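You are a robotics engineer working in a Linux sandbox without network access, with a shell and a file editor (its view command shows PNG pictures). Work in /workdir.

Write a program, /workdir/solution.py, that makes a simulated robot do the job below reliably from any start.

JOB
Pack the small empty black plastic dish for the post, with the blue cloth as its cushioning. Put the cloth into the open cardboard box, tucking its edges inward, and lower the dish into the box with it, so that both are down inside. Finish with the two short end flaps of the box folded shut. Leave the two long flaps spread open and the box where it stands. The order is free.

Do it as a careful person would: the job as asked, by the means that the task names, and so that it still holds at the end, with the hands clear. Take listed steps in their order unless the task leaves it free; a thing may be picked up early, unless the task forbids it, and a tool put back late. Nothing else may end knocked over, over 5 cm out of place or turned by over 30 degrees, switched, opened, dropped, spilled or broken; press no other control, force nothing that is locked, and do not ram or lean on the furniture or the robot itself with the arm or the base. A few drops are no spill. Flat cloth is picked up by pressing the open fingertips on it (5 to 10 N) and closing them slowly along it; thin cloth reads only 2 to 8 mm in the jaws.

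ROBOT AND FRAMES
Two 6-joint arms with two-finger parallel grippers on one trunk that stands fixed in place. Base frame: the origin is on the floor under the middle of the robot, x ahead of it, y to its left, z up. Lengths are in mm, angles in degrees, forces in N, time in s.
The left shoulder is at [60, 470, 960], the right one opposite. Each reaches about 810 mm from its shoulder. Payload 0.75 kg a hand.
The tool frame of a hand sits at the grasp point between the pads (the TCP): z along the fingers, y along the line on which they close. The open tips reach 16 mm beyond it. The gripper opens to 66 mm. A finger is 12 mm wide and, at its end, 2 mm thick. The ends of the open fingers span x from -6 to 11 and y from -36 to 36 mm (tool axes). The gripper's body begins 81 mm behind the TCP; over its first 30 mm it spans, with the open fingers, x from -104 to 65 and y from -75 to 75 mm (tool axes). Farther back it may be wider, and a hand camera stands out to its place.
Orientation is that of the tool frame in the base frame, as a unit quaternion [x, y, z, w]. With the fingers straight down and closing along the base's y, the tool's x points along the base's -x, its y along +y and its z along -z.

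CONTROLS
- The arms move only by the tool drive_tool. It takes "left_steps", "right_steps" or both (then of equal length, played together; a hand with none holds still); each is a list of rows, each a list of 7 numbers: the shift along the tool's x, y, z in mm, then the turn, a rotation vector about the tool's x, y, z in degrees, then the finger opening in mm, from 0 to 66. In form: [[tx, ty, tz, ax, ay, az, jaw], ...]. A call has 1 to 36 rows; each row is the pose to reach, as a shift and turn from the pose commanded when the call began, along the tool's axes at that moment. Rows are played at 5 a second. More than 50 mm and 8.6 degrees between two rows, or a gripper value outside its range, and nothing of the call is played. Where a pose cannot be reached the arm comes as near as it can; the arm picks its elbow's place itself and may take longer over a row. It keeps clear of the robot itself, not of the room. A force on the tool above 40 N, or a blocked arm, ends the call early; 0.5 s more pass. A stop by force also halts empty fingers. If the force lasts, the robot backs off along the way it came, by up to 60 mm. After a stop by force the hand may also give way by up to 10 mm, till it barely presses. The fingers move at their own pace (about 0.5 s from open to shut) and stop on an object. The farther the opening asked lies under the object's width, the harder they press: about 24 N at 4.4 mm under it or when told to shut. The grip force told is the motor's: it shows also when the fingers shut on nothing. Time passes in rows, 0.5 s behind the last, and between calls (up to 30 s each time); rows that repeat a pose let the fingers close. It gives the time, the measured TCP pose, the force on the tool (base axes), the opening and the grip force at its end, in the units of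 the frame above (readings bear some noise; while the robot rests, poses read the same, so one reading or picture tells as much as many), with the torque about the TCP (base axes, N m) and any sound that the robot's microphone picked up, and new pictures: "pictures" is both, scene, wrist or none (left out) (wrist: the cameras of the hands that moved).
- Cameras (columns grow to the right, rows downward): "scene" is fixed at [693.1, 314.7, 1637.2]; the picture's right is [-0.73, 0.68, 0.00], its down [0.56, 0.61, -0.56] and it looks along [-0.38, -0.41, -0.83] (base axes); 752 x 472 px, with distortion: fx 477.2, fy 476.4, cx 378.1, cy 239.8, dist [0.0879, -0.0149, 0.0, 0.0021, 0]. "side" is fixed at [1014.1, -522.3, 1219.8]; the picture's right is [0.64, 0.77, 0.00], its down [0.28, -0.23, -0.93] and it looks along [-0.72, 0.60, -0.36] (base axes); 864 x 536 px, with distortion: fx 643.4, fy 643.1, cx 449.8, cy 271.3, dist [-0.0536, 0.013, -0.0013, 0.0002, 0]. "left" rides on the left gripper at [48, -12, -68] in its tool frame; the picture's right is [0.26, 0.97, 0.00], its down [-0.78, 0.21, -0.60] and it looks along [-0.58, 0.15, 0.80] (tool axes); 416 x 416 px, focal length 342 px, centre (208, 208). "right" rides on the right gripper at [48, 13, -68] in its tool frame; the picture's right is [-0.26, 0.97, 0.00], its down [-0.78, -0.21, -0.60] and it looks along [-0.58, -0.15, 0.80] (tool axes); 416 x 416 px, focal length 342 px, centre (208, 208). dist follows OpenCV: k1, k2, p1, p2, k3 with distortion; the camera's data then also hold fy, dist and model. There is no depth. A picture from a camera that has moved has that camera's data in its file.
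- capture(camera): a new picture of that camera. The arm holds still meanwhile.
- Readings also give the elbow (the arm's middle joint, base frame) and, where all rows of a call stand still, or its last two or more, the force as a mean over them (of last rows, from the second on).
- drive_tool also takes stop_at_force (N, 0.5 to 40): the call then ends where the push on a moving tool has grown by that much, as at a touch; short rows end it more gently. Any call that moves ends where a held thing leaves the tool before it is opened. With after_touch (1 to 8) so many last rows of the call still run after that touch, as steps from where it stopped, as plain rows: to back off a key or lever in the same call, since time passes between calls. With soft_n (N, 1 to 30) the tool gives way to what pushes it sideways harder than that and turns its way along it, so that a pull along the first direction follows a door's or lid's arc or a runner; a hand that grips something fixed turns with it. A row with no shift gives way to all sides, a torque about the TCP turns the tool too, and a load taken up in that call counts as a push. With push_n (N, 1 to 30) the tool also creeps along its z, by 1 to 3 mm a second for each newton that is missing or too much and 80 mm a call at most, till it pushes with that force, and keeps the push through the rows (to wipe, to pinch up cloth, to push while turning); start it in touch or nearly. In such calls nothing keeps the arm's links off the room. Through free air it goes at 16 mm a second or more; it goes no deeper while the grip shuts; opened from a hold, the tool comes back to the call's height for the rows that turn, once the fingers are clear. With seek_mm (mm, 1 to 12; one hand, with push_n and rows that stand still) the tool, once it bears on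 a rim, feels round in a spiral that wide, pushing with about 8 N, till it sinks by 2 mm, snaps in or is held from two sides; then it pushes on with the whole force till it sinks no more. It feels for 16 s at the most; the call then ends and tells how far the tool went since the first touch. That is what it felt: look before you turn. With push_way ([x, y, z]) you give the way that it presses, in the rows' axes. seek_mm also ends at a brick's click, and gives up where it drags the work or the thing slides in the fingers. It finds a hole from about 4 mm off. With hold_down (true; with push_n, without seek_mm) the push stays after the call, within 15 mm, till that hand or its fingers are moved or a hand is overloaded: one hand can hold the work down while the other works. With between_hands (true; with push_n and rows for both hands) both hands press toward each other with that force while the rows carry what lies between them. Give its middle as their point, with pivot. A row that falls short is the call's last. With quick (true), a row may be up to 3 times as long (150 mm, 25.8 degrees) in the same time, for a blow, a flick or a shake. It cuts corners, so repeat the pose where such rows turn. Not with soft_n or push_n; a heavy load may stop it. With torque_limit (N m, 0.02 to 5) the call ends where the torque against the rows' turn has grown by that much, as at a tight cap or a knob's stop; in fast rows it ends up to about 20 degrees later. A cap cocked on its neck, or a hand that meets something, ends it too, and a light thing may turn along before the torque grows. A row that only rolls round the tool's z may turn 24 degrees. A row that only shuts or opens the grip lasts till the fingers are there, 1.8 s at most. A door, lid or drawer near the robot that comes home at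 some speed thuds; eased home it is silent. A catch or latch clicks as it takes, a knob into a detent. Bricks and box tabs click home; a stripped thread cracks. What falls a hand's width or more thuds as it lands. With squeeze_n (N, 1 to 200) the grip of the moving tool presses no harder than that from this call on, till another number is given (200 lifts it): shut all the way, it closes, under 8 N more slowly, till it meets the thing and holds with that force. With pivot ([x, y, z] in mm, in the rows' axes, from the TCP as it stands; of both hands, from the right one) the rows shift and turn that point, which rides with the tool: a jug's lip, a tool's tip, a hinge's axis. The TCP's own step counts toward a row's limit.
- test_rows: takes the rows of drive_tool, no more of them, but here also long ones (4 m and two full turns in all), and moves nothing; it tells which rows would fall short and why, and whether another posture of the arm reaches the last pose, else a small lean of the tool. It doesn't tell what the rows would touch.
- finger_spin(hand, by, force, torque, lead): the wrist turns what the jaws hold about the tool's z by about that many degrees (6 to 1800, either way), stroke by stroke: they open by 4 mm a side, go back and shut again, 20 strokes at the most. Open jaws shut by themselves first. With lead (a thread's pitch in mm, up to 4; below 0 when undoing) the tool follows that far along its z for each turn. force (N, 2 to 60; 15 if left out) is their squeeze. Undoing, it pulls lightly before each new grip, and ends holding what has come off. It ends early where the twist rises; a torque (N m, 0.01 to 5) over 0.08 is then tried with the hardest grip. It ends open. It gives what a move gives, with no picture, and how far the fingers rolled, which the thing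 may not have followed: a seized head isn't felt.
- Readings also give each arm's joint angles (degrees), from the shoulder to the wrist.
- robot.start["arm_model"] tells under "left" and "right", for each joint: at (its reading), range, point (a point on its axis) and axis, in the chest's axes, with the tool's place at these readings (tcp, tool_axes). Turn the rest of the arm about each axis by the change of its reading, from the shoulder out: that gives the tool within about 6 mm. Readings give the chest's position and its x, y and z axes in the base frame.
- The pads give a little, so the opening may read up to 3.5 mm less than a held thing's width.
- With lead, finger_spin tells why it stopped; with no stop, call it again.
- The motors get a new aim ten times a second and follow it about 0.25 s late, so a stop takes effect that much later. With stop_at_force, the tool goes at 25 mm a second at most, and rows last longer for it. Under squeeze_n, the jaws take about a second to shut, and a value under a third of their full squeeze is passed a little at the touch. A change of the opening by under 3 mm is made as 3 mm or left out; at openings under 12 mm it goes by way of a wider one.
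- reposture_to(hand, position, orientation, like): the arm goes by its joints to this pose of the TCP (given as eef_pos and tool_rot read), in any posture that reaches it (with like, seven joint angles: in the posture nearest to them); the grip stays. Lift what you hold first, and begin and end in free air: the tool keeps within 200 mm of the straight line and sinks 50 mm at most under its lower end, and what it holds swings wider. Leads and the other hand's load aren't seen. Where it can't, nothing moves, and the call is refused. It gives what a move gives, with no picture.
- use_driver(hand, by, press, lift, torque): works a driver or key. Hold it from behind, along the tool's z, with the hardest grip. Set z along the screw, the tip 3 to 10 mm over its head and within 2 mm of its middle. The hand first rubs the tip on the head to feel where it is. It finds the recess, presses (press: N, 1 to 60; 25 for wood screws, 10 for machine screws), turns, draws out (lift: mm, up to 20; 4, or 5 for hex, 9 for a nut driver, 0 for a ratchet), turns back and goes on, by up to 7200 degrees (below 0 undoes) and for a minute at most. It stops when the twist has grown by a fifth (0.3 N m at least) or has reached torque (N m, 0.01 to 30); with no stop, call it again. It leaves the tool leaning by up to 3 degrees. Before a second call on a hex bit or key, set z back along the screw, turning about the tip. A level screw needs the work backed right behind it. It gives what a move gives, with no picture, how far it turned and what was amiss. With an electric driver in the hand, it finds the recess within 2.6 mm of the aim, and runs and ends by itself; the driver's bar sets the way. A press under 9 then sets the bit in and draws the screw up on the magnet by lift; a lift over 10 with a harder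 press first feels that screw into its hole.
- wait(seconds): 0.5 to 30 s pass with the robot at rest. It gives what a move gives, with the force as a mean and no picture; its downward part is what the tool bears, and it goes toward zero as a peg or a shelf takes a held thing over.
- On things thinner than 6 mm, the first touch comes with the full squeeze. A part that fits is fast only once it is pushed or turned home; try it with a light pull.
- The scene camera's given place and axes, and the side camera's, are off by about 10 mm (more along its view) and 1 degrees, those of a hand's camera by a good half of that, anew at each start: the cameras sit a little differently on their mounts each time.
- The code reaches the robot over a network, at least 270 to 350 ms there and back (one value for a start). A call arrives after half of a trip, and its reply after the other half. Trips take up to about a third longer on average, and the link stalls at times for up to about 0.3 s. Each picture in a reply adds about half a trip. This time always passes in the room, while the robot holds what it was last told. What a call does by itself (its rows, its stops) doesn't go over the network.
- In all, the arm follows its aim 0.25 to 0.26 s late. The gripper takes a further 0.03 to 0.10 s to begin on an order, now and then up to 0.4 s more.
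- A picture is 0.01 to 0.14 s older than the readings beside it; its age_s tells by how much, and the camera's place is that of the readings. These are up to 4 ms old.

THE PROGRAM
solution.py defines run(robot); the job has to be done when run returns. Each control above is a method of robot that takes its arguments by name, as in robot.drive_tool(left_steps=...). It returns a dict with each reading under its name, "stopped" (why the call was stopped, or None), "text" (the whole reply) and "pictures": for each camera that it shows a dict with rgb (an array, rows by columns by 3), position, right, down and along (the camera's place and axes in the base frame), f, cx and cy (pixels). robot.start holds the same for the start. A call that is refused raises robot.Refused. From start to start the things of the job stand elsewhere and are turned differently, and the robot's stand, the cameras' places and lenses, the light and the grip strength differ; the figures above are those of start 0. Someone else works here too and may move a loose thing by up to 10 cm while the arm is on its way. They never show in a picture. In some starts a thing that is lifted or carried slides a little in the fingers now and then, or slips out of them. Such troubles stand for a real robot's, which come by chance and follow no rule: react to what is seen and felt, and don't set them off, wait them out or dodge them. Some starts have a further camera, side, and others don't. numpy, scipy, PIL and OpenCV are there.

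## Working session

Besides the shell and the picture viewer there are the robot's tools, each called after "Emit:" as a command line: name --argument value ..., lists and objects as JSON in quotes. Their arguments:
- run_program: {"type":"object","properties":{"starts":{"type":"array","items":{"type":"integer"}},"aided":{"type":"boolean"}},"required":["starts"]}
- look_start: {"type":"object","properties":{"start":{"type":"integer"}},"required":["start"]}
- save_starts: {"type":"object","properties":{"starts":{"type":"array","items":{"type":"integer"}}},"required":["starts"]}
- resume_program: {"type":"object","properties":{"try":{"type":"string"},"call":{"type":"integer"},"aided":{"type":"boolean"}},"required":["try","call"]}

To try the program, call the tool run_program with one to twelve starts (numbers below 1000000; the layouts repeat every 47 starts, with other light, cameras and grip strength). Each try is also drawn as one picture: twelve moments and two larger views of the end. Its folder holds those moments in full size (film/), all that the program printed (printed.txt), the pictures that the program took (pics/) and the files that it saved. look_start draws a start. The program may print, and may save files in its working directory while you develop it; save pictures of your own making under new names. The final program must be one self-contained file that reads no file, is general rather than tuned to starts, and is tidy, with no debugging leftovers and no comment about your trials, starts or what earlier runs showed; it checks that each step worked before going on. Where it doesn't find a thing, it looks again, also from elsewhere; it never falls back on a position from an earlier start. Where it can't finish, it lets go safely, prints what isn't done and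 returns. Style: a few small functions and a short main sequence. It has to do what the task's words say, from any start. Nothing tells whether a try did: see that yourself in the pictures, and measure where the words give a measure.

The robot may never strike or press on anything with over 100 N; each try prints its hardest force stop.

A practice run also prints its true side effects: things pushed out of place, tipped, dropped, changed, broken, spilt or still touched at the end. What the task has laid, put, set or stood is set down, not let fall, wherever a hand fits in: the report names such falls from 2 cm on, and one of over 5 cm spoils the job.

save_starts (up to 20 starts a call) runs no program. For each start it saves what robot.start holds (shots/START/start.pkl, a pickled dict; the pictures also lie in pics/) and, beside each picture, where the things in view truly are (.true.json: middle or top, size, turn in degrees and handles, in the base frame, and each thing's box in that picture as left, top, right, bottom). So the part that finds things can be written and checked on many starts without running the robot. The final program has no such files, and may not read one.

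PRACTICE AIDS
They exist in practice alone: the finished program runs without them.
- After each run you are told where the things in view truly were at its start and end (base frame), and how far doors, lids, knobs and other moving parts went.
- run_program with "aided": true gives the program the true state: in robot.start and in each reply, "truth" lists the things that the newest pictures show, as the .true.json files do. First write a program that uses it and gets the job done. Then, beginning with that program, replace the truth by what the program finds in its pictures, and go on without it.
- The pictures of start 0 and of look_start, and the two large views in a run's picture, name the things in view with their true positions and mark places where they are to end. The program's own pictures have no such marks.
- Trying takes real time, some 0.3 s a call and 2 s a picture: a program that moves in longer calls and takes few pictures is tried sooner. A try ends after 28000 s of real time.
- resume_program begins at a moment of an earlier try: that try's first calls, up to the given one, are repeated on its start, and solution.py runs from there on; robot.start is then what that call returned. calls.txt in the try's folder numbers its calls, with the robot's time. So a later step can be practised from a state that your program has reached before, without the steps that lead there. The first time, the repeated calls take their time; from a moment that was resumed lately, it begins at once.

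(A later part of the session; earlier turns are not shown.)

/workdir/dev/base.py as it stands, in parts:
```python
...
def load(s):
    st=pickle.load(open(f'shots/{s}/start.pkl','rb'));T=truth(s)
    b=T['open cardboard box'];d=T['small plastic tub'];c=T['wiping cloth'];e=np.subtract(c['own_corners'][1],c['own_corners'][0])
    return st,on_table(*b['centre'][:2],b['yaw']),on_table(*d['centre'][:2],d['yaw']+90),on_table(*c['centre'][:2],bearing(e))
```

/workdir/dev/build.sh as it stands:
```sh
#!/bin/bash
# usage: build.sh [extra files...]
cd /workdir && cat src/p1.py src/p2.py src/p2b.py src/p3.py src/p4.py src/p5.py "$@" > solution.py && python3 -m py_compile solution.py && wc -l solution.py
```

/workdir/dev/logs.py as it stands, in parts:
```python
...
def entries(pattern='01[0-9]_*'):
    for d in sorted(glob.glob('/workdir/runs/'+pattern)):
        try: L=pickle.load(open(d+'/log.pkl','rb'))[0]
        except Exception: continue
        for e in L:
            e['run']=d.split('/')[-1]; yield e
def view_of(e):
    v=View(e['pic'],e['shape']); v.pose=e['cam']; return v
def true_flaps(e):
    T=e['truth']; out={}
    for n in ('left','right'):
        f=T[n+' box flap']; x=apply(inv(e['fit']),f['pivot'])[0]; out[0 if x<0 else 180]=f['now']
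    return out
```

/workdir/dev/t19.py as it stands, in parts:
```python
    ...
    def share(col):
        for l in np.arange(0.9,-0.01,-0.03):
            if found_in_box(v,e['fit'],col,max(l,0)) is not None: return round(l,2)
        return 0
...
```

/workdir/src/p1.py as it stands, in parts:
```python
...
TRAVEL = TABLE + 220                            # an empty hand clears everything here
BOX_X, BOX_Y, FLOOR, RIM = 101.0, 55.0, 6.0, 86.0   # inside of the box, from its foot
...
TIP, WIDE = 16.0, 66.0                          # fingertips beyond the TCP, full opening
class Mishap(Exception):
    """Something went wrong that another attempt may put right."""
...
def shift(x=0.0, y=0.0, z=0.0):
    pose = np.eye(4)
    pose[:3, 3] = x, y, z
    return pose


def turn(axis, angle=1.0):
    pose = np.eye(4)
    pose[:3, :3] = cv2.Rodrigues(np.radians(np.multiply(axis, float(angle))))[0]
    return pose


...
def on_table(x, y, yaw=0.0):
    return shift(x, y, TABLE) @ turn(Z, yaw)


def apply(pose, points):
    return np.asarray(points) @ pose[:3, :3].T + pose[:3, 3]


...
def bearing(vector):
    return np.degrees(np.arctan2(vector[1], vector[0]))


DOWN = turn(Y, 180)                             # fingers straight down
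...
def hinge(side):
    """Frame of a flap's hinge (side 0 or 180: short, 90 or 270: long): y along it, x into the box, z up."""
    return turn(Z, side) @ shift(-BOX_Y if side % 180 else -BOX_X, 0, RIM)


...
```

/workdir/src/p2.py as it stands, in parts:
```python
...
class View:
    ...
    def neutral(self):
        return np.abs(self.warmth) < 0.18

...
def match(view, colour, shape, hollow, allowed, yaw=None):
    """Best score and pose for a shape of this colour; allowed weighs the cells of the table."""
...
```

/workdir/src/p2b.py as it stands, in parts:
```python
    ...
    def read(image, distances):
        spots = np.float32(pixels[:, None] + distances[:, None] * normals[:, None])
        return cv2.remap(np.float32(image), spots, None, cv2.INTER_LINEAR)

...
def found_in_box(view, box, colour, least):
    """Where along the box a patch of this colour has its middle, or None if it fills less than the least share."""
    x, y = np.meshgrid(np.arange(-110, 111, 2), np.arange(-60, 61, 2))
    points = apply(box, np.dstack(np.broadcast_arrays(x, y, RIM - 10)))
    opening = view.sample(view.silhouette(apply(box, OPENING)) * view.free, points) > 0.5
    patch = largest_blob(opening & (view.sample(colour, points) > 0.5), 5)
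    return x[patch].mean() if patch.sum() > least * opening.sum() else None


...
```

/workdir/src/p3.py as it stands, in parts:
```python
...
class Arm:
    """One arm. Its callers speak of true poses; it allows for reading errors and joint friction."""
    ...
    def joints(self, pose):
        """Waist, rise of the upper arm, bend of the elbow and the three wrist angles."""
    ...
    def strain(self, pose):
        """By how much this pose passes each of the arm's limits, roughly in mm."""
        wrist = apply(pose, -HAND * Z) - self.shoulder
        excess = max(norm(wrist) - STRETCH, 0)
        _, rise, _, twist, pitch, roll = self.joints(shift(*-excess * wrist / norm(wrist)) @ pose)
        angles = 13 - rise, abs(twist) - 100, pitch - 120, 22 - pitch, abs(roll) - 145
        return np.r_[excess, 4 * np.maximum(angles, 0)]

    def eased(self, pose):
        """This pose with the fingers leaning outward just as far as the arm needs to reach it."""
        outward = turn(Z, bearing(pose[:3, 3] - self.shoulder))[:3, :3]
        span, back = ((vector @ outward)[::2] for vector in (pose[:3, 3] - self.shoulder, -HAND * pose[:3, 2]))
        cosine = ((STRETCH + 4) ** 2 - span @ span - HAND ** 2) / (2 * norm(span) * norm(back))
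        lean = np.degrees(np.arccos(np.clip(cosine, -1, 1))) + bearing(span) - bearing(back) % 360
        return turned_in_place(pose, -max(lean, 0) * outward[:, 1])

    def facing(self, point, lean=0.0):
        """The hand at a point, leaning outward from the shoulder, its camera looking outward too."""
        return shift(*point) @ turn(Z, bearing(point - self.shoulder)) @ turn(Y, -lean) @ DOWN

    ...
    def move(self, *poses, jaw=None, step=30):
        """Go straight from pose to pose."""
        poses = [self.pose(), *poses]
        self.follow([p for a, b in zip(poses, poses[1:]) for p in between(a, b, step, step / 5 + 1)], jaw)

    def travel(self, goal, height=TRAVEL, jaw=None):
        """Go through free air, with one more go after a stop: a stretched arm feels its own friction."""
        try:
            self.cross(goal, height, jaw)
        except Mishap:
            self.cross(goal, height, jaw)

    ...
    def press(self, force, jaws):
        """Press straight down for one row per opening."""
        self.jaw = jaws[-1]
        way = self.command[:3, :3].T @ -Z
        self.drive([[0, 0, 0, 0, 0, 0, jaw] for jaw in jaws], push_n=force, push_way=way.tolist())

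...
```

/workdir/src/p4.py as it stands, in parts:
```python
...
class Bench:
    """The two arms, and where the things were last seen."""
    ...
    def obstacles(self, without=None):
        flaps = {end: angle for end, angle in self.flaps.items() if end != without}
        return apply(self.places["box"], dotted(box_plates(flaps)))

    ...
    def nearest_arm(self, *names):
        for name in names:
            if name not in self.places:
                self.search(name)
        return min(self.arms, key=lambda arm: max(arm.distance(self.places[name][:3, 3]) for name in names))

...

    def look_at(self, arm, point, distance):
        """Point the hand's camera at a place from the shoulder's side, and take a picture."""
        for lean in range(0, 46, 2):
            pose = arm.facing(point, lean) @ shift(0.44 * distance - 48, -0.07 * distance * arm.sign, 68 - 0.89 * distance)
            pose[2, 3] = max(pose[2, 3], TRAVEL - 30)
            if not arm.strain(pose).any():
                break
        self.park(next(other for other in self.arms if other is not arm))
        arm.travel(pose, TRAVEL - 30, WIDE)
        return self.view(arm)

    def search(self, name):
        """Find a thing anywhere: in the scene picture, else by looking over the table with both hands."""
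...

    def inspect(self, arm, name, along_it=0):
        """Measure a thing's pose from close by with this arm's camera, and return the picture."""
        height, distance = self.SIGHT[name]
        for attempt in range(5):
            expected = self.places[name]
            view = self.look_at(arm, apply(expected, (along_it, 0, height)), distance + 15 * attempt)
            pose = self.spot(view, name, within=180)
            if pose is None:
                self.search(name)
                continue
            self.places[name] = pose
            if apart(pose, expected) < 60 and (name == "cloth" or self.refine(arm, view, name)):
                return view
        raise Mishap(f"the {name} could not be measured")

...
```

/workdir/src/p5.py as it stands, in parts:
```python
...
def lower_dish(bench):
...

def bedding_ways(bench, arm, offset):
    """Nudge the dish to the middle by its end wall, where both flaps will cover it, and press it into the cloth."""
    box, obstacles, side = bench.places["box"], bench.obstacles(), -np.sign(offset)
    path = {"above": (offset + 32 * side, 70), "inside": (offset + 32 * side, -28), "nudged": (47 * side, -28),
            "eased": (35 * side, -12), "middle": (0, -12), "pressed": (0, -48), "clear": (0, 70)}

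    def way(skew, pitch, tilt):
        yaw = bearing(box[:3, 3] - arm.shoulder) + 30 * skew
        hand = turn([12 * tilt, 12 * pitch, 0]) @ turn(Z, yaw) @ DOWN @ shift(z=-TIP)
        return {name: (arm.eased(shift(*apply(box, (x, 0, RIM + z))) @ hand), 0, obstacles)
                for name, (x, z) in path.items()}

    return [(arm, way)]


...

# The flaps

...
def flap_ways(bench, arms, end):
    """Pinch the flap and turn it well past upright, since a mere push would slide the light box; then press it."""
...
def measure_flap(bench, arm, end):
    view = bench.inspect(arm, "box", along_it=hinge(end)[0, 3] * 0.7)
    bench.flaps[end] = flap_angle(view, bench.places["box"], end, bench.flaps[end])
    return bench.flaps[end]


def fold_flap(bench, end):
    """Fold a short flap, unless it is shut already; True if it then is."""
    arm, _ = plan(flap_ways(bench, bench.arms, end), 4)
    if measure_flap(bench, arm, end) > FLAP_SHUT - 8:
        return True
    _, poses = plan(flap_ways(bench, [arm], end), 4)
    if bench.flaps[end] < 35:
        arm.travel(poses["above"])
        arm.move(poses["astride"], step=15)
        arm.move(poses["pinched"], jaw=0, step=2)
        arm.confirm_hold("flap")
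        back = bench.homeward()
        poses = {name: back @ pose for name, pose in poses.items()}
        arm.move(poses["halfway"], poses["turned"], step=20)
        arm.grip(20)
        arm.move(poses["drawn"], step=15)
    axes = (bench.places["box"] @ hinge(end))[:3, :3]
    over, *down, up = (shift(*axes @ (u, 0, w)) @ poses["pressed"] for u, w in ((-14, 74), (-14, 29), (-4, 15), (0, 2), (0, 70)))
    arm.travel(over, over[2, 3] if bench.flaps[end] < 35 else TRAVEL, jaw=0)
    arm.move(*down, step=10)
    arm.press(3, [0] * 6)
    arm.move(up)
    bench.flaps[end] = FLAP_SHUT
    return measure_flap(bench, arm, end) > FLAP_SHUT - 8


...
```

View /workdir/runs/022_start119/film.png

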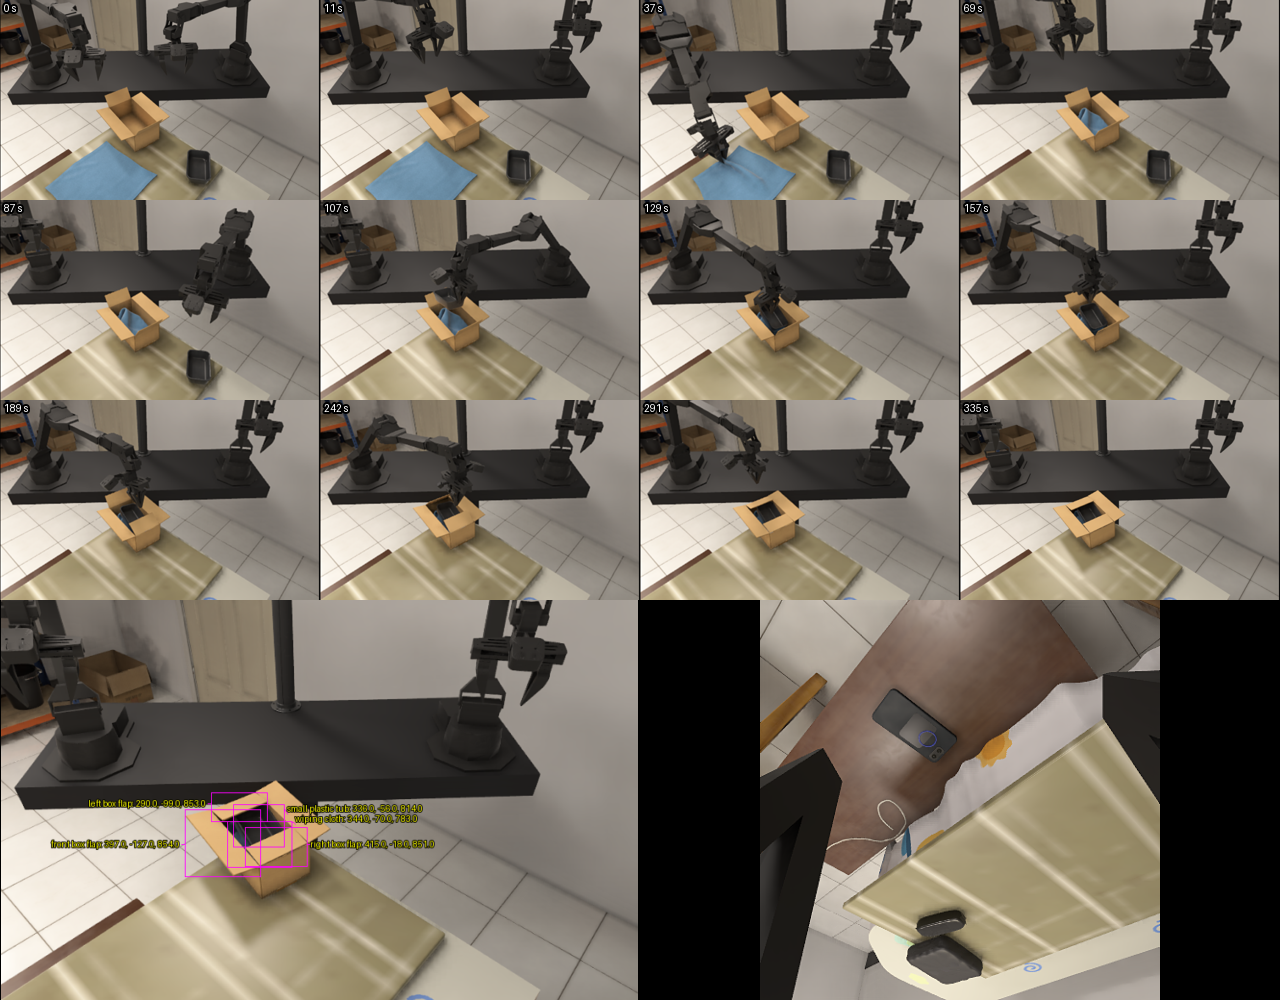

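```bash
cd /workdir; cat > dev/t23.py <<'EOF'
import re,glob,numpy as np,sys
np.set_printoptions(precision=0,suppress=True)
R=[]
for d in sorted(glob.glob('runs/0[12][0-9]_*')):
    if d[5:8]<'014' or d[5:8] in('016','017','018','019','020'): continue
    L=[l for l in open(d+'/printed.txt').read().split('\n') if l.strip()]
    est=tb=seat=None;kind=None
    for i,l in enumerate(L):
        m=re.match(r"   match \S+ (\d+)x",l)
        if m: kind=m.group(1)
        m=re.match(r"   fit \S+_(\w+) at=\[\s*([-\d.]+)\s+([-\d.]+)\s*\] yaw=([-\d.]+) error=\[(.*)\]",l)
        if m and kind!='1':
            e=np.array([float(v) for v in m.groups()[1:4]]); er=m.group(5)
            t=re.search(r"TRUE box \[([-\d.]+), ([-\d.]+), [-\d.]+\] ([-\d.]+)",L[i+1]); t=np.array([float(v) for v in t.groups()])
        m=re.search(r"'seated': '\[\s*([-\d.]+)\s+([-\d.]+)\s+([-\d.]+)\] (\d+)",l)
        if m: seat=np.array([float(v) for v in m.groups()]); est,tb,err=e,t,er
        g=re.search(r"'dish', \[.*?\], '\[(.*?)\]'",l)
        if g and seat is not None:
            dz=np.array([float(v) for v in g.group(1).split()])
            if abs(dz[0])<60 and abs(dz[1])<30 and dz[2]<75:
                c,s=np.cos(np.radians(tb[2])),np.sin(np.radians(tb[2])); M=np.array([[c,s],[-s,c]])
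                de=M@(est[:2]-tb[:2]); sp=M@(seat[:2]-est[:2])
                plan=sp-(np.array([np.sign(sp[0])*57.5,0]) if abs(sp[0])>abs(sp[1]) else np.array([0,np.sign(sp[1])*35.5]))
                sg=np.sign(sp[0]) if abs(sp[0])>abs(sp[1]) else 0
                R.append([*dz[:2],*de,*plan,sg]); print(d[5:],'dish',dz[:2],'est err',de,'plan',plan,'rest',dz[:2]-de-plan,'end' if sg else 'side',sg,'lean',seat[3],'dyaw %.1f'%((est[2]-tb[2]+90)%180-90),err); break
R=np.array(R); np.set_printoptions(precision=1)
print('dish',R[:,:2].std(0),'est',R[:,2:4].std(0),'plan',R[:,4:6].std(0),'rest',(R[:,:2]-R[:,2:4]-R[:,4:6]).std(0), 'toward hand',((R[:,0]-R[:,2]-R[:,4])*R[:,6])[R[:,6]!=0].mean())
print(np.linalg.lstsq(np.c_[R[:,2],R[:,4],R[:,6]],R[:,0],rcond=None)[0])
EOF
python3 dev/t23.py
```

```text
014_start0 dish [-4. -1.] est err [ -3. -11.] plan [-8.  1.] rest [8. 9.] end 1.0 lean 7.0 dyaw 3.2 -2.1  3.1  2.2
014_start10 dish [19.  2.] est err [ -8. -18.] plan [ 3. 12.] rest [24.  8.] side 0 lean 9.0 dyaw 1.7 12.3  0.8  2.5
014_start13 dish [24.  7.] est err [ 8. -4.] plan [10.  6.] rest [7. 6.] end -1.0 lean 17.0 dyaw -3.0 -7.1 -1.1 -0. 
014_start15 dish [ 9. -8.] est err [ 7. -6.] plan [12.  2.] rest [-10.  -4.] end -1.0 lean 32.0 dyaw -0.7 -1.6  0.2  1.9
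014_start16 dish [0. 5.] est err [12.  2.] plan [-8. 15.] rest [ -3. -12.] end 1.0 lean 0.0 dyaw 4.1 -11.4   1.3  -3.5
014_start19 dish [-8. -8.] est err [-2.  1.] plan [-9.  3.] rest [  3. -12.] end 1.0 lean 8.0 dyaw 2.0 -6.6  1.4  0.6
014_start2 dish [-18.  -7.] est err [-5.  4.] plan [ -1. -13.] rest [-12.   2.] side 0 lean 12.0 dyaw -2.7  3.2 -1.7 -1.4
014_start26 dish [-10. -14.] est err [-7. -2.] plan [ -3. -28.] rest [-0. 16.] side 0 lean 24.0 dyaw 4.5 -2.   0.6  0.1
014_start3 dish [ -8. -16.] est err [ 3. -3.] plan [-8.  1.] rest [ -3. -14.] end 1.0 lean 14.0 dyaw -4.2  1.9 -0.1 -1.1
014_start5 dish [-9. -4.] est err [6. 4.] plan [-9.  1.] rest [-6. -8.] end 1.0 lean 7.0 dyaw -2.3  2.  -3.7  1.3
014_start7 dish [13.  1.] est err [7. 8.] plan [ 8. -3.] rest [-2. -4.] end -1.0 lean 6.0 dyaw -0.4 8.5 0.9 2. 
014_start9 dish [14.  8.] est err [ 4. -4.] plan [14. -2.] rest [-4. 13.] end -1.0 lean 13.0 dyaw 2.5  5.8  2.4 -2.2
015_start0 dish [24.  7.] est err [ -3. -11.] plan [ 6. 16.] rest [21.  3.] side 0 lean 21.0 dyaw 3.1 -3.   3.2  2.1
015_start10 dish [25.  2.] est err [ -6. -18.] plan [ 3. 13.] rest [28.  8.] side 0 lean 11.0 dyaw 1.6 12.2  0.8  2.4
015_start13 dish [21. 12.] est err [ 8. -4.] plan [ 5. 10.] rest [8. 5.] end -1.0 lean 14.0 dyaw -3.0 -7.1 -1.1 -0. 
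015_start16 dish [19. 10.] est err [11.  2.] plan [ 1. 16.] rest [ 7. -8.] side 0 lean 32.0 dyaw 4.0 -11.3   1.4  -3.5
015_start2 dish [-18. -13.] est err [-4.  3.] plan [-21.   5.] rest [  8. -21.] end 1.0 lean 17.0 dyaw -2.5  3.  -1.7 -1.4
015_start21 dish [-6. 12.] est err [-7. 11.] plan [ 4. 14.] rest [ -3. -12.] side 0 lean 30.0 dyaw -2.0 0.2 0.9 1.9
015_start26 dish [ -2. -11.] est err [-7. -2.] plan [ 9. -8.] rest [-4. -1.] end -1.0 lean 21.0 dyaw 4.5 -2.   0.8  0.1
015_start4 dish [ 23. -10.] est err [-2. -6.] plan [18. -5.] rest [6. 1.] end -1.0 lean 18.0 dyaw 0.9 -1.  -0.8 -0.1
015_start43 dish [ 8. 10.] est err [3. 4.] plan [4. 4.] rest [2. 1.] end 1.0 lean 18.0 dyaw -1.1 -0.7 -0.6  0.2
015_start5 dish [-7. -1.] est err [6. 3.] plan [-6.  0.] rest [-7. -5.] end 1.0 lean 7.0 dyaw -2.3  2.1 -3.7  1.2
015_start7 dish [-2.  4.] est err [7. 7.] plan [5. 2.] rest [-15.  -6.] end -1.0 lean 7.0 dyaw -1.0 9.3 1.2 2.1
015_start9 dish [-4.  9.] est err [ 4. -4.] plan [-6. -2.] rest [-2. 15.] end -1.0 lean 12.0 dyaw 2.5  5.5  2.3 -2.3
021_start51 dish [  9. -12.] est err [-3.  4.] plan [  3. -24.] rest [9. 8.] side 0 lean 24.0 dyaw 1.4  7.3 -0.6 -1. 
021_start53 dish [-12.  -1.] est err [ 3. 13.] plan [-10.   5.] rest [ -5. -19.] end 1.0 lean 18.0 dyaw 1.0 8.4 0.8 0.8
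021_start60 dish [31. -5.] est err [ 7. -9.] plan [10.  5.] rest [14. -2.] end -1.0 lean 18.0 dyaw -2.7 -12.8  -1.4   0.1
021_start62 dish [16.  3.] est err [15.  4.] plan [10. -7.] rest [-9.  6.] end -1.0 lean 25.0 dyaw -1.1 11.1 -0.1  2.4
021_start65 dish [-8.  5.] est err [-6. -5.] plan [-11.  -2.] rest [ 9. 12.] end 1.0 lean 16.0 dyaw -2.9 -5.6 -2.4 -0.8
021_start68 dish [-16.  12.] est err [-10.  -5.] plan [-1. 13.] rest [-5.  5.] side 0 lean 5.0 dyaw -0.9  4.6 -0.6 -2.2
021_start73 dish [ -5. -14.] est err [-10.   5.] plan [ 8. -7.] rest [ -2. -11.] end -1.0 lean 22.0 dyaw 5.2  3.5  0.8 -0.4
021_start75 dish [-32. -11.] est err [ -9. -10.] plan [-7. -1.] rest [-16.   1.] end 1.0 lean 7.0 dyaw 0.0 -6.1  1.6  5.7
021_start78 dish [-12.   3.] est err [-5.  4.] plan [-11.  -6.] rest [4. 4.] end 1.0 lean 23.0 dyaw 1.1  9.9 -2.1  0.1
021_start81 dish [11. -1.] est err [-1. 12.] plan [  0. -12.] rest [12. -1.] side 0 lean 3.0 dyaw -1.6 -8.7 -1.1  0.6
021_start84 dish [-9.  5.] est err [10.  2.] plan [-10.  -1.] rest [-8.  5.] end 1.0 lean 17.0 dyaw 0.6 -4.1  0.7 -5.1
022_start107 dish [-8. -8.] est err [3. 2.] plan [ -5. -19.] rest [-6.  8.] side 0 lean 16.0 dyaw -3.2 -5.2 -1.5 -0.3
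022_start112 dish [-8. -4.] est err [-6.  2.] plan [-11.  -0.] rest [ 9. -7.] end 1.0 lean 29.0 dyaw -2.4  4.9 -2.5 -1.3
022_start114 dish [-6. -4.] est err [-14.   3.] plan [ 6. -3.] rest [ 2. -4.] end -1.0 lean 1.0 dyaw 4.8 -3.8 -0.3 -0.7
022_start116 dish [ 4. 16.] est err [-10.  -7.] plan [ 8. -6.] rest [ 7. 29.] end -1.0 lean 11.0 dyaw 1.1  3.3  3.5 -0.9
022_start117 dish [ 4. 12.] est err [21. -5.] plan [-7.  6.] rest [-10.  12.] end 1.0 lean 11.0 dyaw 2.6 -1.1 -1.1 -3.1
022_start119 dish [-16.   9.] est err [-10.  10.] plan [-6.  1.] rest [ 1. -2.] end 1.0 lean 1.0 dyaw -0.8 -0.   2.2 -1.1
022_start121 dish [-8. -2.] est err [ 3. -2.] plan [-6. -1.] rest [-5.  1.] end 1.0 lean 0.0 dyaw -0.3 -9.6 -0.5  0.7
022_start122 dish [-7.  9.] est err [  4. -12.] plan [-6.  6.] rest [-6. 15.] end 1.0 lean 24.0 dyaw 1.3  8.8 -1.  -0.7
022_start123 dish [-31.   9.] est err [6. 3.] plan [-8.  0.] rest [-29.   6.] end 1.0 lean 7.0 dyaw 1.6 -4.6 -0.5 -2.6
022_start125 dish [-16.   7.] est err [-11.   0.] plan [-10.  -3.] rest [ 4. 10.] end 1.0 lean 21.0 dyaw 1.0  0.2 -2.4  0.8
022_start127 dish [10.  4.] est err [7. 6.] plan [ 6. -0.] rest [-3. -2.] end -1.0 lean 0.0 dyaw -1.0 -1.5 -2.7  1.8
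022_start87 dish [ 0. 15.] est err [-5. -3.] plan [8. 7.] rest [-3. 11.] end -1.0 lean 17.0 dyaw 0.7  1.   2.2 -3.5
dish [14.7  8.7] est [7.8 7.1] plan [8.4 9.3] rest [10.2  9.8] toward hand -1.1189716544976622
[0.6 1.3 1.4]
```

```bash
cd /workdir; cat > dev/t24.py <<'EOF'
import re,glob,numpy as np,sys,collections
np.set_printoptions(precision=0,suppress=True,linewidth=200)
R=collections.defaultdict(list); A=[]
for d in sorted(glob.glob('runs/0[12][0-9]_*')):
    if d[5:8]<'014': continue
    L=[l for l in open(d+'/printed.txt').read().split('\n') if l.startswith('#')]
    P=[]
    for l in L:
        m=re.match(r"#\d+ (\w) (\S+) .*at=\[(.*?)\] err=\[(.*?)\] F=\[(.*?)\]",l)
        P.append((m.group(1),m.group(2),*[np.array([float(v) for v in m.group(k).split()]) for k in(3,4,5)]))
    for i,p in enumerate(P):
        if p[1].startswith('press'):
            q=next((q for q in P[i+1:] if q[1].startswith(('move','cross'))),None)
            if q: R[p[1]].append((q[3][2],np.linalg.norm(q[3]),np.linalg.norm(p[2][:2]-[60,470 if p[0]=='l' else -470])))
        elif p[1].startswith(('move','cross')) and np.linalg.norm(p[3])>17 and not any(x[1].startswith('press') for x in P[max(i-3,0):i]): A.append((d[5:],p[1],p[3]))
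for k,v in R.items():
    v=np.array(v); print(k,len(v),'z pct',np.percentile(v[:,0],[0,5,25,50,75,95,100]),'norm max',v[:,1].max(),'slope/100mm',np.polyfit(v[:,2]/100,v[:,0],1))
for a in A: print(a)
EOF
python3 dev/t24.py
```

```text
press<lay_cloth 81 z pct [-18. -12.  -9.  -8.  -6.  -5.   1.] norm max 19.042321287070017 slope/100mm [-3.  9.]
press<fold_flap 52 z pct [-17. -13.  -9.  -7.  -3.   1.   4.] norm max 17.004999264922066 slope/100mm [-1. -1.]
press<settle 11 z pct [-18. -17. -13. -12. -10.  -8.  -7.] norm max 18.237324365158393 slope/100mm [-5. 11.]
press<bed_dish 19 z pct [-39. -39. -36. -25. -18. -15. -14.] norm max 38.66380736554537 slope/100mm [-10.  26.]
('014_start26', 'move<lower_dish', array([ 1., -5., 17.]))
('016_start0', 'cross<travel', array([ 1., -1., 21.]))
('017_start0', 'move<move', array([  1.,   1., -20.]))
('017_start16', 'move<lay_cloth', array([  3., -10.,  16.]))
('019_start15', 'cross<travel', array([ 28., -88., -18.]))
('021_start62', 'cross<travel', array([ 30., -86., -22.]))
('021_start78', 'cross<travel', array([57., 82., -3.]))
('021_start78', 'cross<travel', array([ 23., -92., -19.]))
('022_start107', 'cross<travel', array([48., 29., 11.]))
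('022_start112', 'cross<travel', array([ 71., 112.,  -2.]))
('022_start112', 'cross<travel', array([   6., -116.,  -26.]))
('022_start117', 'move<fold_flap', array([ 5.,  4., 17.]))
('022_start125', 'cross<travel', array([46., 69., -4.]))
('022_start125', 'cross<travel', array([ 22., -93., -20.]))
```

```bash
cd /workdir; python3 - <<'EOF'
def sub(path, old, new):
    s=open(path).read(); assert s.count(old)==1,(path,old,s.count(old)); open(path,'w').write(s.replace(old,new))

sub('src/p2b.py','''    """Where along the box a patch of this colour has its middle, or None if it fills less than the least share."""''',
'''    """The middle (x, y) of a patch of this colour in the box, or None if it fills less than the least share."""''')
sub('src/p2b.py','''    return x[patch].mean() if patch.sum()''','''    return (x[patch].mean(), y[patch].mean()) if patch.sum()''')

s=open('src/p5.py').read()
a=s.index('def bedding_ways'); b=s.index('# The flaps')
s=s[:a]+'''def reach_in(bench, arm, path, force=None):
    """Take the shut fingertips along a path in the box (x, y, depth under the rim), and perhaps press at its end."""
    box, obstacles, (x, y, depth) = bench.places["box"], bench.obstacles(), path[-1]
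    path = [(*path[0][:2], -70), *path, (x, y, depth + 18 * bool(force)), (x, y, -70)]

    def way(skew, pitch, tilt):
        yaw = bearing(box[:3, 3] - arm.shoulder) + 30 * skew
        hand = turn([12 * tilt, 12 * pitch, 0]) @ turn(Z, yaw) @ DOWN @ shift(z=-TIP)
        points = apply(box, np.multiply(path, (1, 1, -1)) + RIM * Z)
        return {index: (arm.eased(shift(*point) @ hand), 0, obstacles) for index, point in enumerate(points)}

    above, *inside, _, clear = plan([(arm, way)], 3)[1].values()
    arm.travel(above, TRAVEL - 30, jaw=0)
    arm.move(*inside, step=10)
    if force:
        arm.press(force, [0] * 12)
    arm.travel(clear, clear[2, 3])


def dish_in_box(bench, arm):
    view = bench.inspect(arm, "box")
    return found_in_box(view, bench.places["box"], view.neutral(), 0.15)


def bed_dish(bench, arm):
    """Nudge the dish to where both flaps will cover it, and press it into the cloth."""
    for may_nudge in (True, False):
        place = dish_in_box(bench, arm)
        if place is None:
            raise Mishap("the dish is not in the box")
        x, y = place
        if abs(x) < 12 or not may_nudge:
            return reach_in(bench, arm, [(x, y, 32)], force=10)
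        side = -np.sign(x)
        reach_in(bench, arm, [(x + 32 * side, y, 28), (45 * side, y, 28), (35 * side, y, 12)])


def pack_dish(bench):
    arm = bench.nearest_arm("box")
    if dish_in_box(bench, arm) is None:
        lower_dish(bench)
        bed_dish(bench, arm)


'''+s[b:]
open('src/p5.py','w').write(s)
sub('src/p5.py','''    view = bench.inspect(arm, "box", along_it=hinge(end)[0, 3] * 0.7)
''','''    """Look across the box, for from behind a half-folded flap can look like a shut one."""
    view = bench.inspect(arm, "box", along_it=hinge(end)[0, 3] * 0.7, line=bench.places["box"][:3, 1])
''')
sub('src/p5.py','arm.press(3, [0] * 6)','arm.press(6, [0] * 8)')

sub('src/p4.py','''    def look_at(self, arm, point, distance):
        """Point the hand's camera at a place from the shoulder's side, and take a picture."""
        for lean in range(0, 46, 2):
            pose = arm.facing(point, lean) @ shift(0.44 * distance - 48, -0.07 * distance * arm.sign, 68 - 0.89 * distance)
''','''    def look_at(self, arm, point, distance, line=None):
        """Point the hand's camera at a place, from the shoulder's side or along a line, and take a picture."""
        swing = 0 if line is None else (bearing(point - arm.shoulder) - bearing(line) + 90) % 180 - 90
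        stand_off = turn(Z, swing) @ shift(0.44 * distance - 48, -0.07 * distance * arm.sign, 68 - 0.89 * distance)
        for lean in range(0, 46, 2):
            pose = arm.facing(point, lean) @ stand_off
''')
sub('src/p4.py','def inspect(self, arm, name, along_it=0):','def inspect(self, arm, name, along_it=0, line=None):')
sub('src/p4.py','distance + 15 * attempt)','distance + 15 * attempt, line)')
EOF
cat > dev/t25.py <<'EOF'
exec(open('dev/base.py').read())
class R: pass
import os
for s in sorted(int(x) for x in os.listdir('shots'))[:47]:
    st,B,D,C=load(s);r=R();r.start=st;b=Bench(r);b.places=dict(box=B,dish=D,cloth=C); out=[]
    b.park=lambda a:None; b.view=lambda a:None
    for end in (0,180):
        arm,P=plan(flap_ways(b,b.arms,end),4)
        got=[]; arm.travel=lambda p,*a:got.append(p)
        pt=apply(B,(hinge(end)[0,3]*.7,0,RIM))
        b.look_at(arm,pt,330,B[:3,1]); b.look_at(arm,pt,330)
        p=got[0]; cam=apply(inv(B),apply(p,(48,-12*arm.sign,-68)))
        out.append(f"{arm.side[0]} lean {np.degrees(np.arccos(-p[2,2])):2.0f}/{np.degrees(np.arccos(-got[1][2,2])):2.0f} strain {arm.strain(p).max():.0f} roll {arm.joints(p)[5]:4.0f} pinchroll {arm.joints(P['pressed'])[5]:4.0f} cam {cam.round()}")
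    print(s,' | '.join(out))
EOF
python3 dev/t25.py
cat > dev/t26.py <<'EOF'
from logs import *
import itertools
E=[]
for run,es in itertools.groupby(entries('0[12][0-9]_*'),lambda e:e['run']):
    if run[:3]<'014': continue
    for e in es:
        if not(e.get('box') and 'fit' in e): continue
        T=e['truth']; b=T['open cardboard box']; d=T['small plastic tub']
        if norm(np.subtract(d['centre'],b['centre'])[:2])>80 or max(true_flaps(e).values())>0: continue
        B=on_table(*b['centre'][:2],b['yaw'])
        if B[:,0]@e['fit'][:,0]<0: B=B@turn(Z,180)
        t=apply(inv(B),d['centre']); v=view_of(e); E.append(np.subtract(found_in_box(v,e['fit'],v.neutral(),.15),t[:2])); break
E=np.array(E); print(len(E),E.mean(0),E.std(0),np.abs(E).max(0))
EOF
cd dev; python3 t26.py
```

```text
0 r lean  0/ 0 strain 0 roll  -85 pinchroll  112 cam [-106. -145.  380.] | r lean  6/ 0 strain 0 roll  -87 pinchroll  109 cam [   6. -152.  371.]
1 l lean  0/ 0 strain 0 roll  -63 pinchroll  117 cam [ -36. -145.  380.] | r lean  0/ 0 strain 0 roll   63 pinchroll   61 cam [  36. -145.  380.]
2 l lean  0/ 0 strain 0 roll  -16 pinchroll  -12 cam [ -36. -145.  380.] | l lean  6/ 4 strain 0 roll  -31 pinchroll  -26 cam [  94. -173.  366.]
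3 r lean  0/ 0 strain 0 roll   12 pinchroll    8 cam [-106. -145.  380.] | r lean  0/ 0 strain 0 roll   -5 pinchroll   -6 cam [  36. -145.  380.]
4 r lean  2/ 0 strain 0 roll  -72 pinchroll  -64 cam [-27. 150. 376.] | r lean  0/ 0 strain 0 roll  -65 pinchroll  125 cam [106. 145. 380.]
5 r lean  0/ 0 strain 0 roll  -81 pinchroll  111 cam [-106. -145.  380.] | r lean  6/ 0 strain 0 roll  -84 pinchroll  110 cam [   6. -154.  370.]
6 r lean  8/ 4 strain 0 roll  -74 pinchroll  -67 cam [  1. 162. 364.] | r lean  0/ 0 strain 0 roll  -67 pinchroll  116 cam [106. 145. 380.]
7 l lean  2/ 2 strain 0 roll   -9 pinchroll   -6 cam [ -37. -155.  375.] | r lean  0/ 0 strain 0 roll  -93 pinchroll   90 cam [106. 145. 380.]
8 r lean  0/ 0 strain 0 roll  -97 pinchroll   96 cam [-106. -145.  380.] | l lean  0/ 0 strain 0 roll  -19 pinchroll  -15 cam [ 36. 145. 380.]
9 r lean  0/ 0 strain 0 roll  -59 pinchroll  129 cam [-106. -145.  380.] | r lean  4/ 0 strain 0 roll  -68 pinchroll  -61 cam [  18. -156.  372.]
10 l lean  2/ 0 strain 0 roll  -24 pinchroll  -18 cam [-103.  155.  375.] | l lean  0/ 0 strain 0 roll   -7 pinchroll   -4 cam [ 36. 145. 380.]
11 l lean  0/ 0 strain 0 roll  -14 pinchroll  -11 cam [ -36. -145.  380.] | l lean  6/ 4 strain 0 roll  -30 pinchroll  -25 cam [  94. -173.  366.]
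12 l lean 14/ 2 strain 0 roll  -77 pinchroll  112 cam [-42. 174. 364.] | l lean  0/ 0 strain 0 roll  -71 pinchroll  119 cam [ 36. 145. 380.]
13 l lean  6/ 6 strain 0 roll   14 pinchroll   15 cam [ -28. -174.  362.] | r lean  0/ 0 strain 0 roll  -74 pinchroll   99 cam [106. 145. 380.]
14 l lean  8/ 4 strain 0 roll  -31 pinchroll  -27 cam [-89. 181. 360.] | l lean  0/ 0 strain 0 roll  -16 pinchroll  -13 cam [ 36. 145. 380.]
15 r lean 16/ 2 strain 0 roll   91 pinchroll  -97 cam [ -26. -159.  371.] | r lean  0/ 0 strain 0 roll   89 pinchroll   79 cam [  36. -145.  380.]
16 l lean  6/ 4 strain 0 roll  -19 pinchroll  -14 cam [-99. 174. 364.] | l lean  2/ 2 strain 0 roll   -3 pinchroll   -1 cam [ 36. 155. 374.]
17 l lean  2/ 0 strain 0 roll  -26 pinchroll  -24 cam [ -39. -155.  375.] | r lean  0/ 0 strain 0 roll   96 pinchroll   88 cam [  36. -145.  380.]
18 r lean  6/ 0 strain 0 roll  -97 pinchroll  -76 cam [ -5. 147. 373.] | r lean  0/ 0 strain 0 roll  -99 pinchroll   93 cam [106. 145. 380.]
19 r lean  0/ 0 strain 0 roll  -68 pinchroll  121 cam [-106. -145.  380.] | r lean  2/ 0 strain 0 roll  -74 pinchroll  -65 cam [  26. -150.  376.]
20 r lean 14/ 0 strain 0 roll   99 pinchroll -103 cam [ -34. -149.  378.] | l lean 12/ 6 strain 0 roll  -46 pinchroll  -40 cam [  70. -192.  353.]
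21 r lean  0/ 0 strain 0 roll   77 pinchroll   62 cam [-36. 145. 380.] | r lean  2/ 0 strain 0 roll   81 pinchroll   68 cam [ 96. 149. 379.]
22 l lean  4/ 4 strain 0 roll  -18 pinchroll  -13 cam [-101.  165.  370.] | l lean  2/ 2 strain 0 roll   -2 pinchroll    0 cam [ 35. 155. 374.]
23 r lean  0/ 0 strain 0 roll   75 pinchroll   60 cam [-36. 145. 380.] | r lean  4/ 0 strain 0 roll   79 pinchroll   68 cam [ 87. 153. 377.]
24 l lean 16/10 strain 0 roll  -59 pinchroll  -53 cam [-47. 197. 349.] | l lean  2/ 0 strain 0 roll  -48 pinchroll  124 cam [ 42. 153. 376.]
25 r lean  0/ 0 strain 0 roll  -77 pinchroll  114 cam [-106. -145.  380.] | l lean  2/ 2 strain 0 roll    3 pinchroll    5 cam [ 35. 155. 374.]
26 r lean  2/ 0 strain 0 roll  -84 pinchroll  -71 cam [-26. 148. 377.] | r lean  0/ 0 strain 0 roll  -81 pinchroll  110 cam [106. 145. 380.]
27 r lean  0/ 0 strain 0 roll   -2 pinchroll   -4 cam [-36. 145. 380.] | r lean  0/ 0 strain 0 roll   16 pinchroll   10 cam [106. 145. 380.]
28 r lean  0/ 0 strain 0 roll   92 pinchroll   76 cam [-36. 145. 380.] | r lean  2/ 0 strain 0 roll   92 pinchroll   73 cam [ 96. 147. 380.]
29 l lean  4/ 4 strain 0 roll  -16 pinchroll  -11 cam [-102.  165.  370.] | l lean  2/ 2 strain 0 roll    0 pinchroll    2 cam [ 35. 155. 374.]
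30 l lean  0/ 0 strain 0 roll   -4 pinchroll   -1 cam [ -36. -145.  380.] | l lean  4/ 2 strain 0 roll  -20 pinchroll  -15 cam [ 101. -165.  370.]
31 l lean  4/ 2 strain 0 roll  -27 pinchroll  -30 cam [ -43. -164.  370.] | r lean  2/ 0 strain 0 roll   87 pinchroll   91 cam [  46. -148.  379.]
32 r lean  0/ 0 strain 0 roll  -92 pinchroll  103 cam [-106. -145.  380.] | r lean  2/ 0 strain 0 roll  -92 pinchroll  104 cam [  26. -147.  377.]
33 l lean  2/ 0 strain 0 roll  -22 pinchroll  -17 cam [-103.  155.  375.] | l lean  0/ 0 strain 0 roll   -6 pinchroll   -3 cam [ 36. 145. 380.]
34 r lean  0/ 0 strain 0 roll  -64 pinchroll  126 cam [-106. -145.  380.] | r lean  0/ 0 strain 0 roll  -71 pinchroll  -64 cam [  36. -145.  380.]
35 l lean  8/ 6 strain 0 roll  -22 pinchroll  -18 cam [-95. 183. 359.] | l lean  4/ 2 strain 0 roll   -7 pinchroll   -4 cam [ 37. 165. 369.]
36 r lean 10/ 2 strain 0 roll  -89 pinchroll  -80 cam [ 14. 155. 365.] | r lean  0/ 0 strain 0 roll  -88 pinchroll   99 cam [106. 145. 380.]
37 l lean 14/10 strain 0 roll  -47 pinchroll  -35 cam [-64. 199. 349.] | l lean  4/ 0 strain 0 roll  -35 pinchroll  -39 cam [ 45. 163. 371.]
38 l lean  0/ 0 strain 0 roll  -24 pinchroll  -18 cam [ -36. -145.  380.] | l lean  2/ 0 strain 0 roll  -39 pinchroll  -32 cam [ 101. -154.  376.]
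39 r lean  2/ 0 strain 0 roll  -80 pinchroll  -69 cam [-26. 149. 377.] | r lean  0/ 0 strain 0 roll  -76 pinchroll  114 cam [106. 145. 380.]
40 r lean  0/ 0 strain 0 roll  -61 pinchroll  129 cam [-106. -145.  380.] | r lean  0/ 0 strain 0 roll  -70 pinchroll  -60 cam [  36. -145.  380.]
41 l lean  0/ 0 strain 0 roll    5 pinchroll    7 cam [ -36. -145.  380.] | l lean  0/ 0 strain 0 roll  -26 pinchroll  -15 cam [ 106. -145.  380.]
42 r lean  0/ 0 strain 0 roll  -62 pinchroll  117 cam [-106. -145.  380.] | r lean 10/ 4 strain 0 roll  -70 pinchroll  118 cam [  -8. -169.  358.]
43 l lean 12/10 strain 0 roll  -17 pinchroll  -10 cam [-93. 202. 345.] | l lean  8/ 8 strain 0 roll   -3 pinchroll   -0 cam [ 36. 185. 357.]
44 r lean 10/ 0 strain 0 roll   97 pinchroll   76 cam [ -55. -149.  379.] | r lean  0/ 0 strain 0 roll   98 pinchroll   86 cam [  36. -145.  380.]
45 l lean  0/ 0 strain 0 roll  -90 pinchroll  107 cam [ -36. -145.  380.] | l lean  0/ 0 strain 0 roll  -90 pinchroll  -71 cam [ 106. -145.  380.]
46 l lean  0/ 0 strain 0 roll  -14 pinchroll  -10 cam [ -36. -145.  380.] | l lean  4/ 2 strain 0 roll  -30 pinchroll  -24 cam [  98. -164.  371.]
49 [-1.06 -0.29] [2.61 1.95] [8.32 4.29]
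```

```bash
cd /workdir; cat > dev/v8.py <<'EOF'

_SNAP = ("reach_in",)
_skip = {"armed": False, "done": False}
_ff = fold_flap
def fold_flap(bench, end):
    _skip["armed"] = end == 180 and not _skip["done"]
    try: return _ff(bench, end)
    finally:
        if _skip["armed"]: _skip["done"] = True
        _skip["armed"] = False
_pl8 = plan
def plan(ways, n):
    arm, poses = _pl8(ways, n)
    if _skip["armed"]: poses["pressed"] = shift(z=36) @ poses["pressed"]
    return arm, poses
_pr8 = Arm.press
def _press8(s, *a):
    if not _skip["armed"]: _pr8(s, *a)
Arm.press = _press8
EOF
dev/build.sh dev/key.py dev/v8.py dev/debug.py
```

```text
1090 solution.py
```

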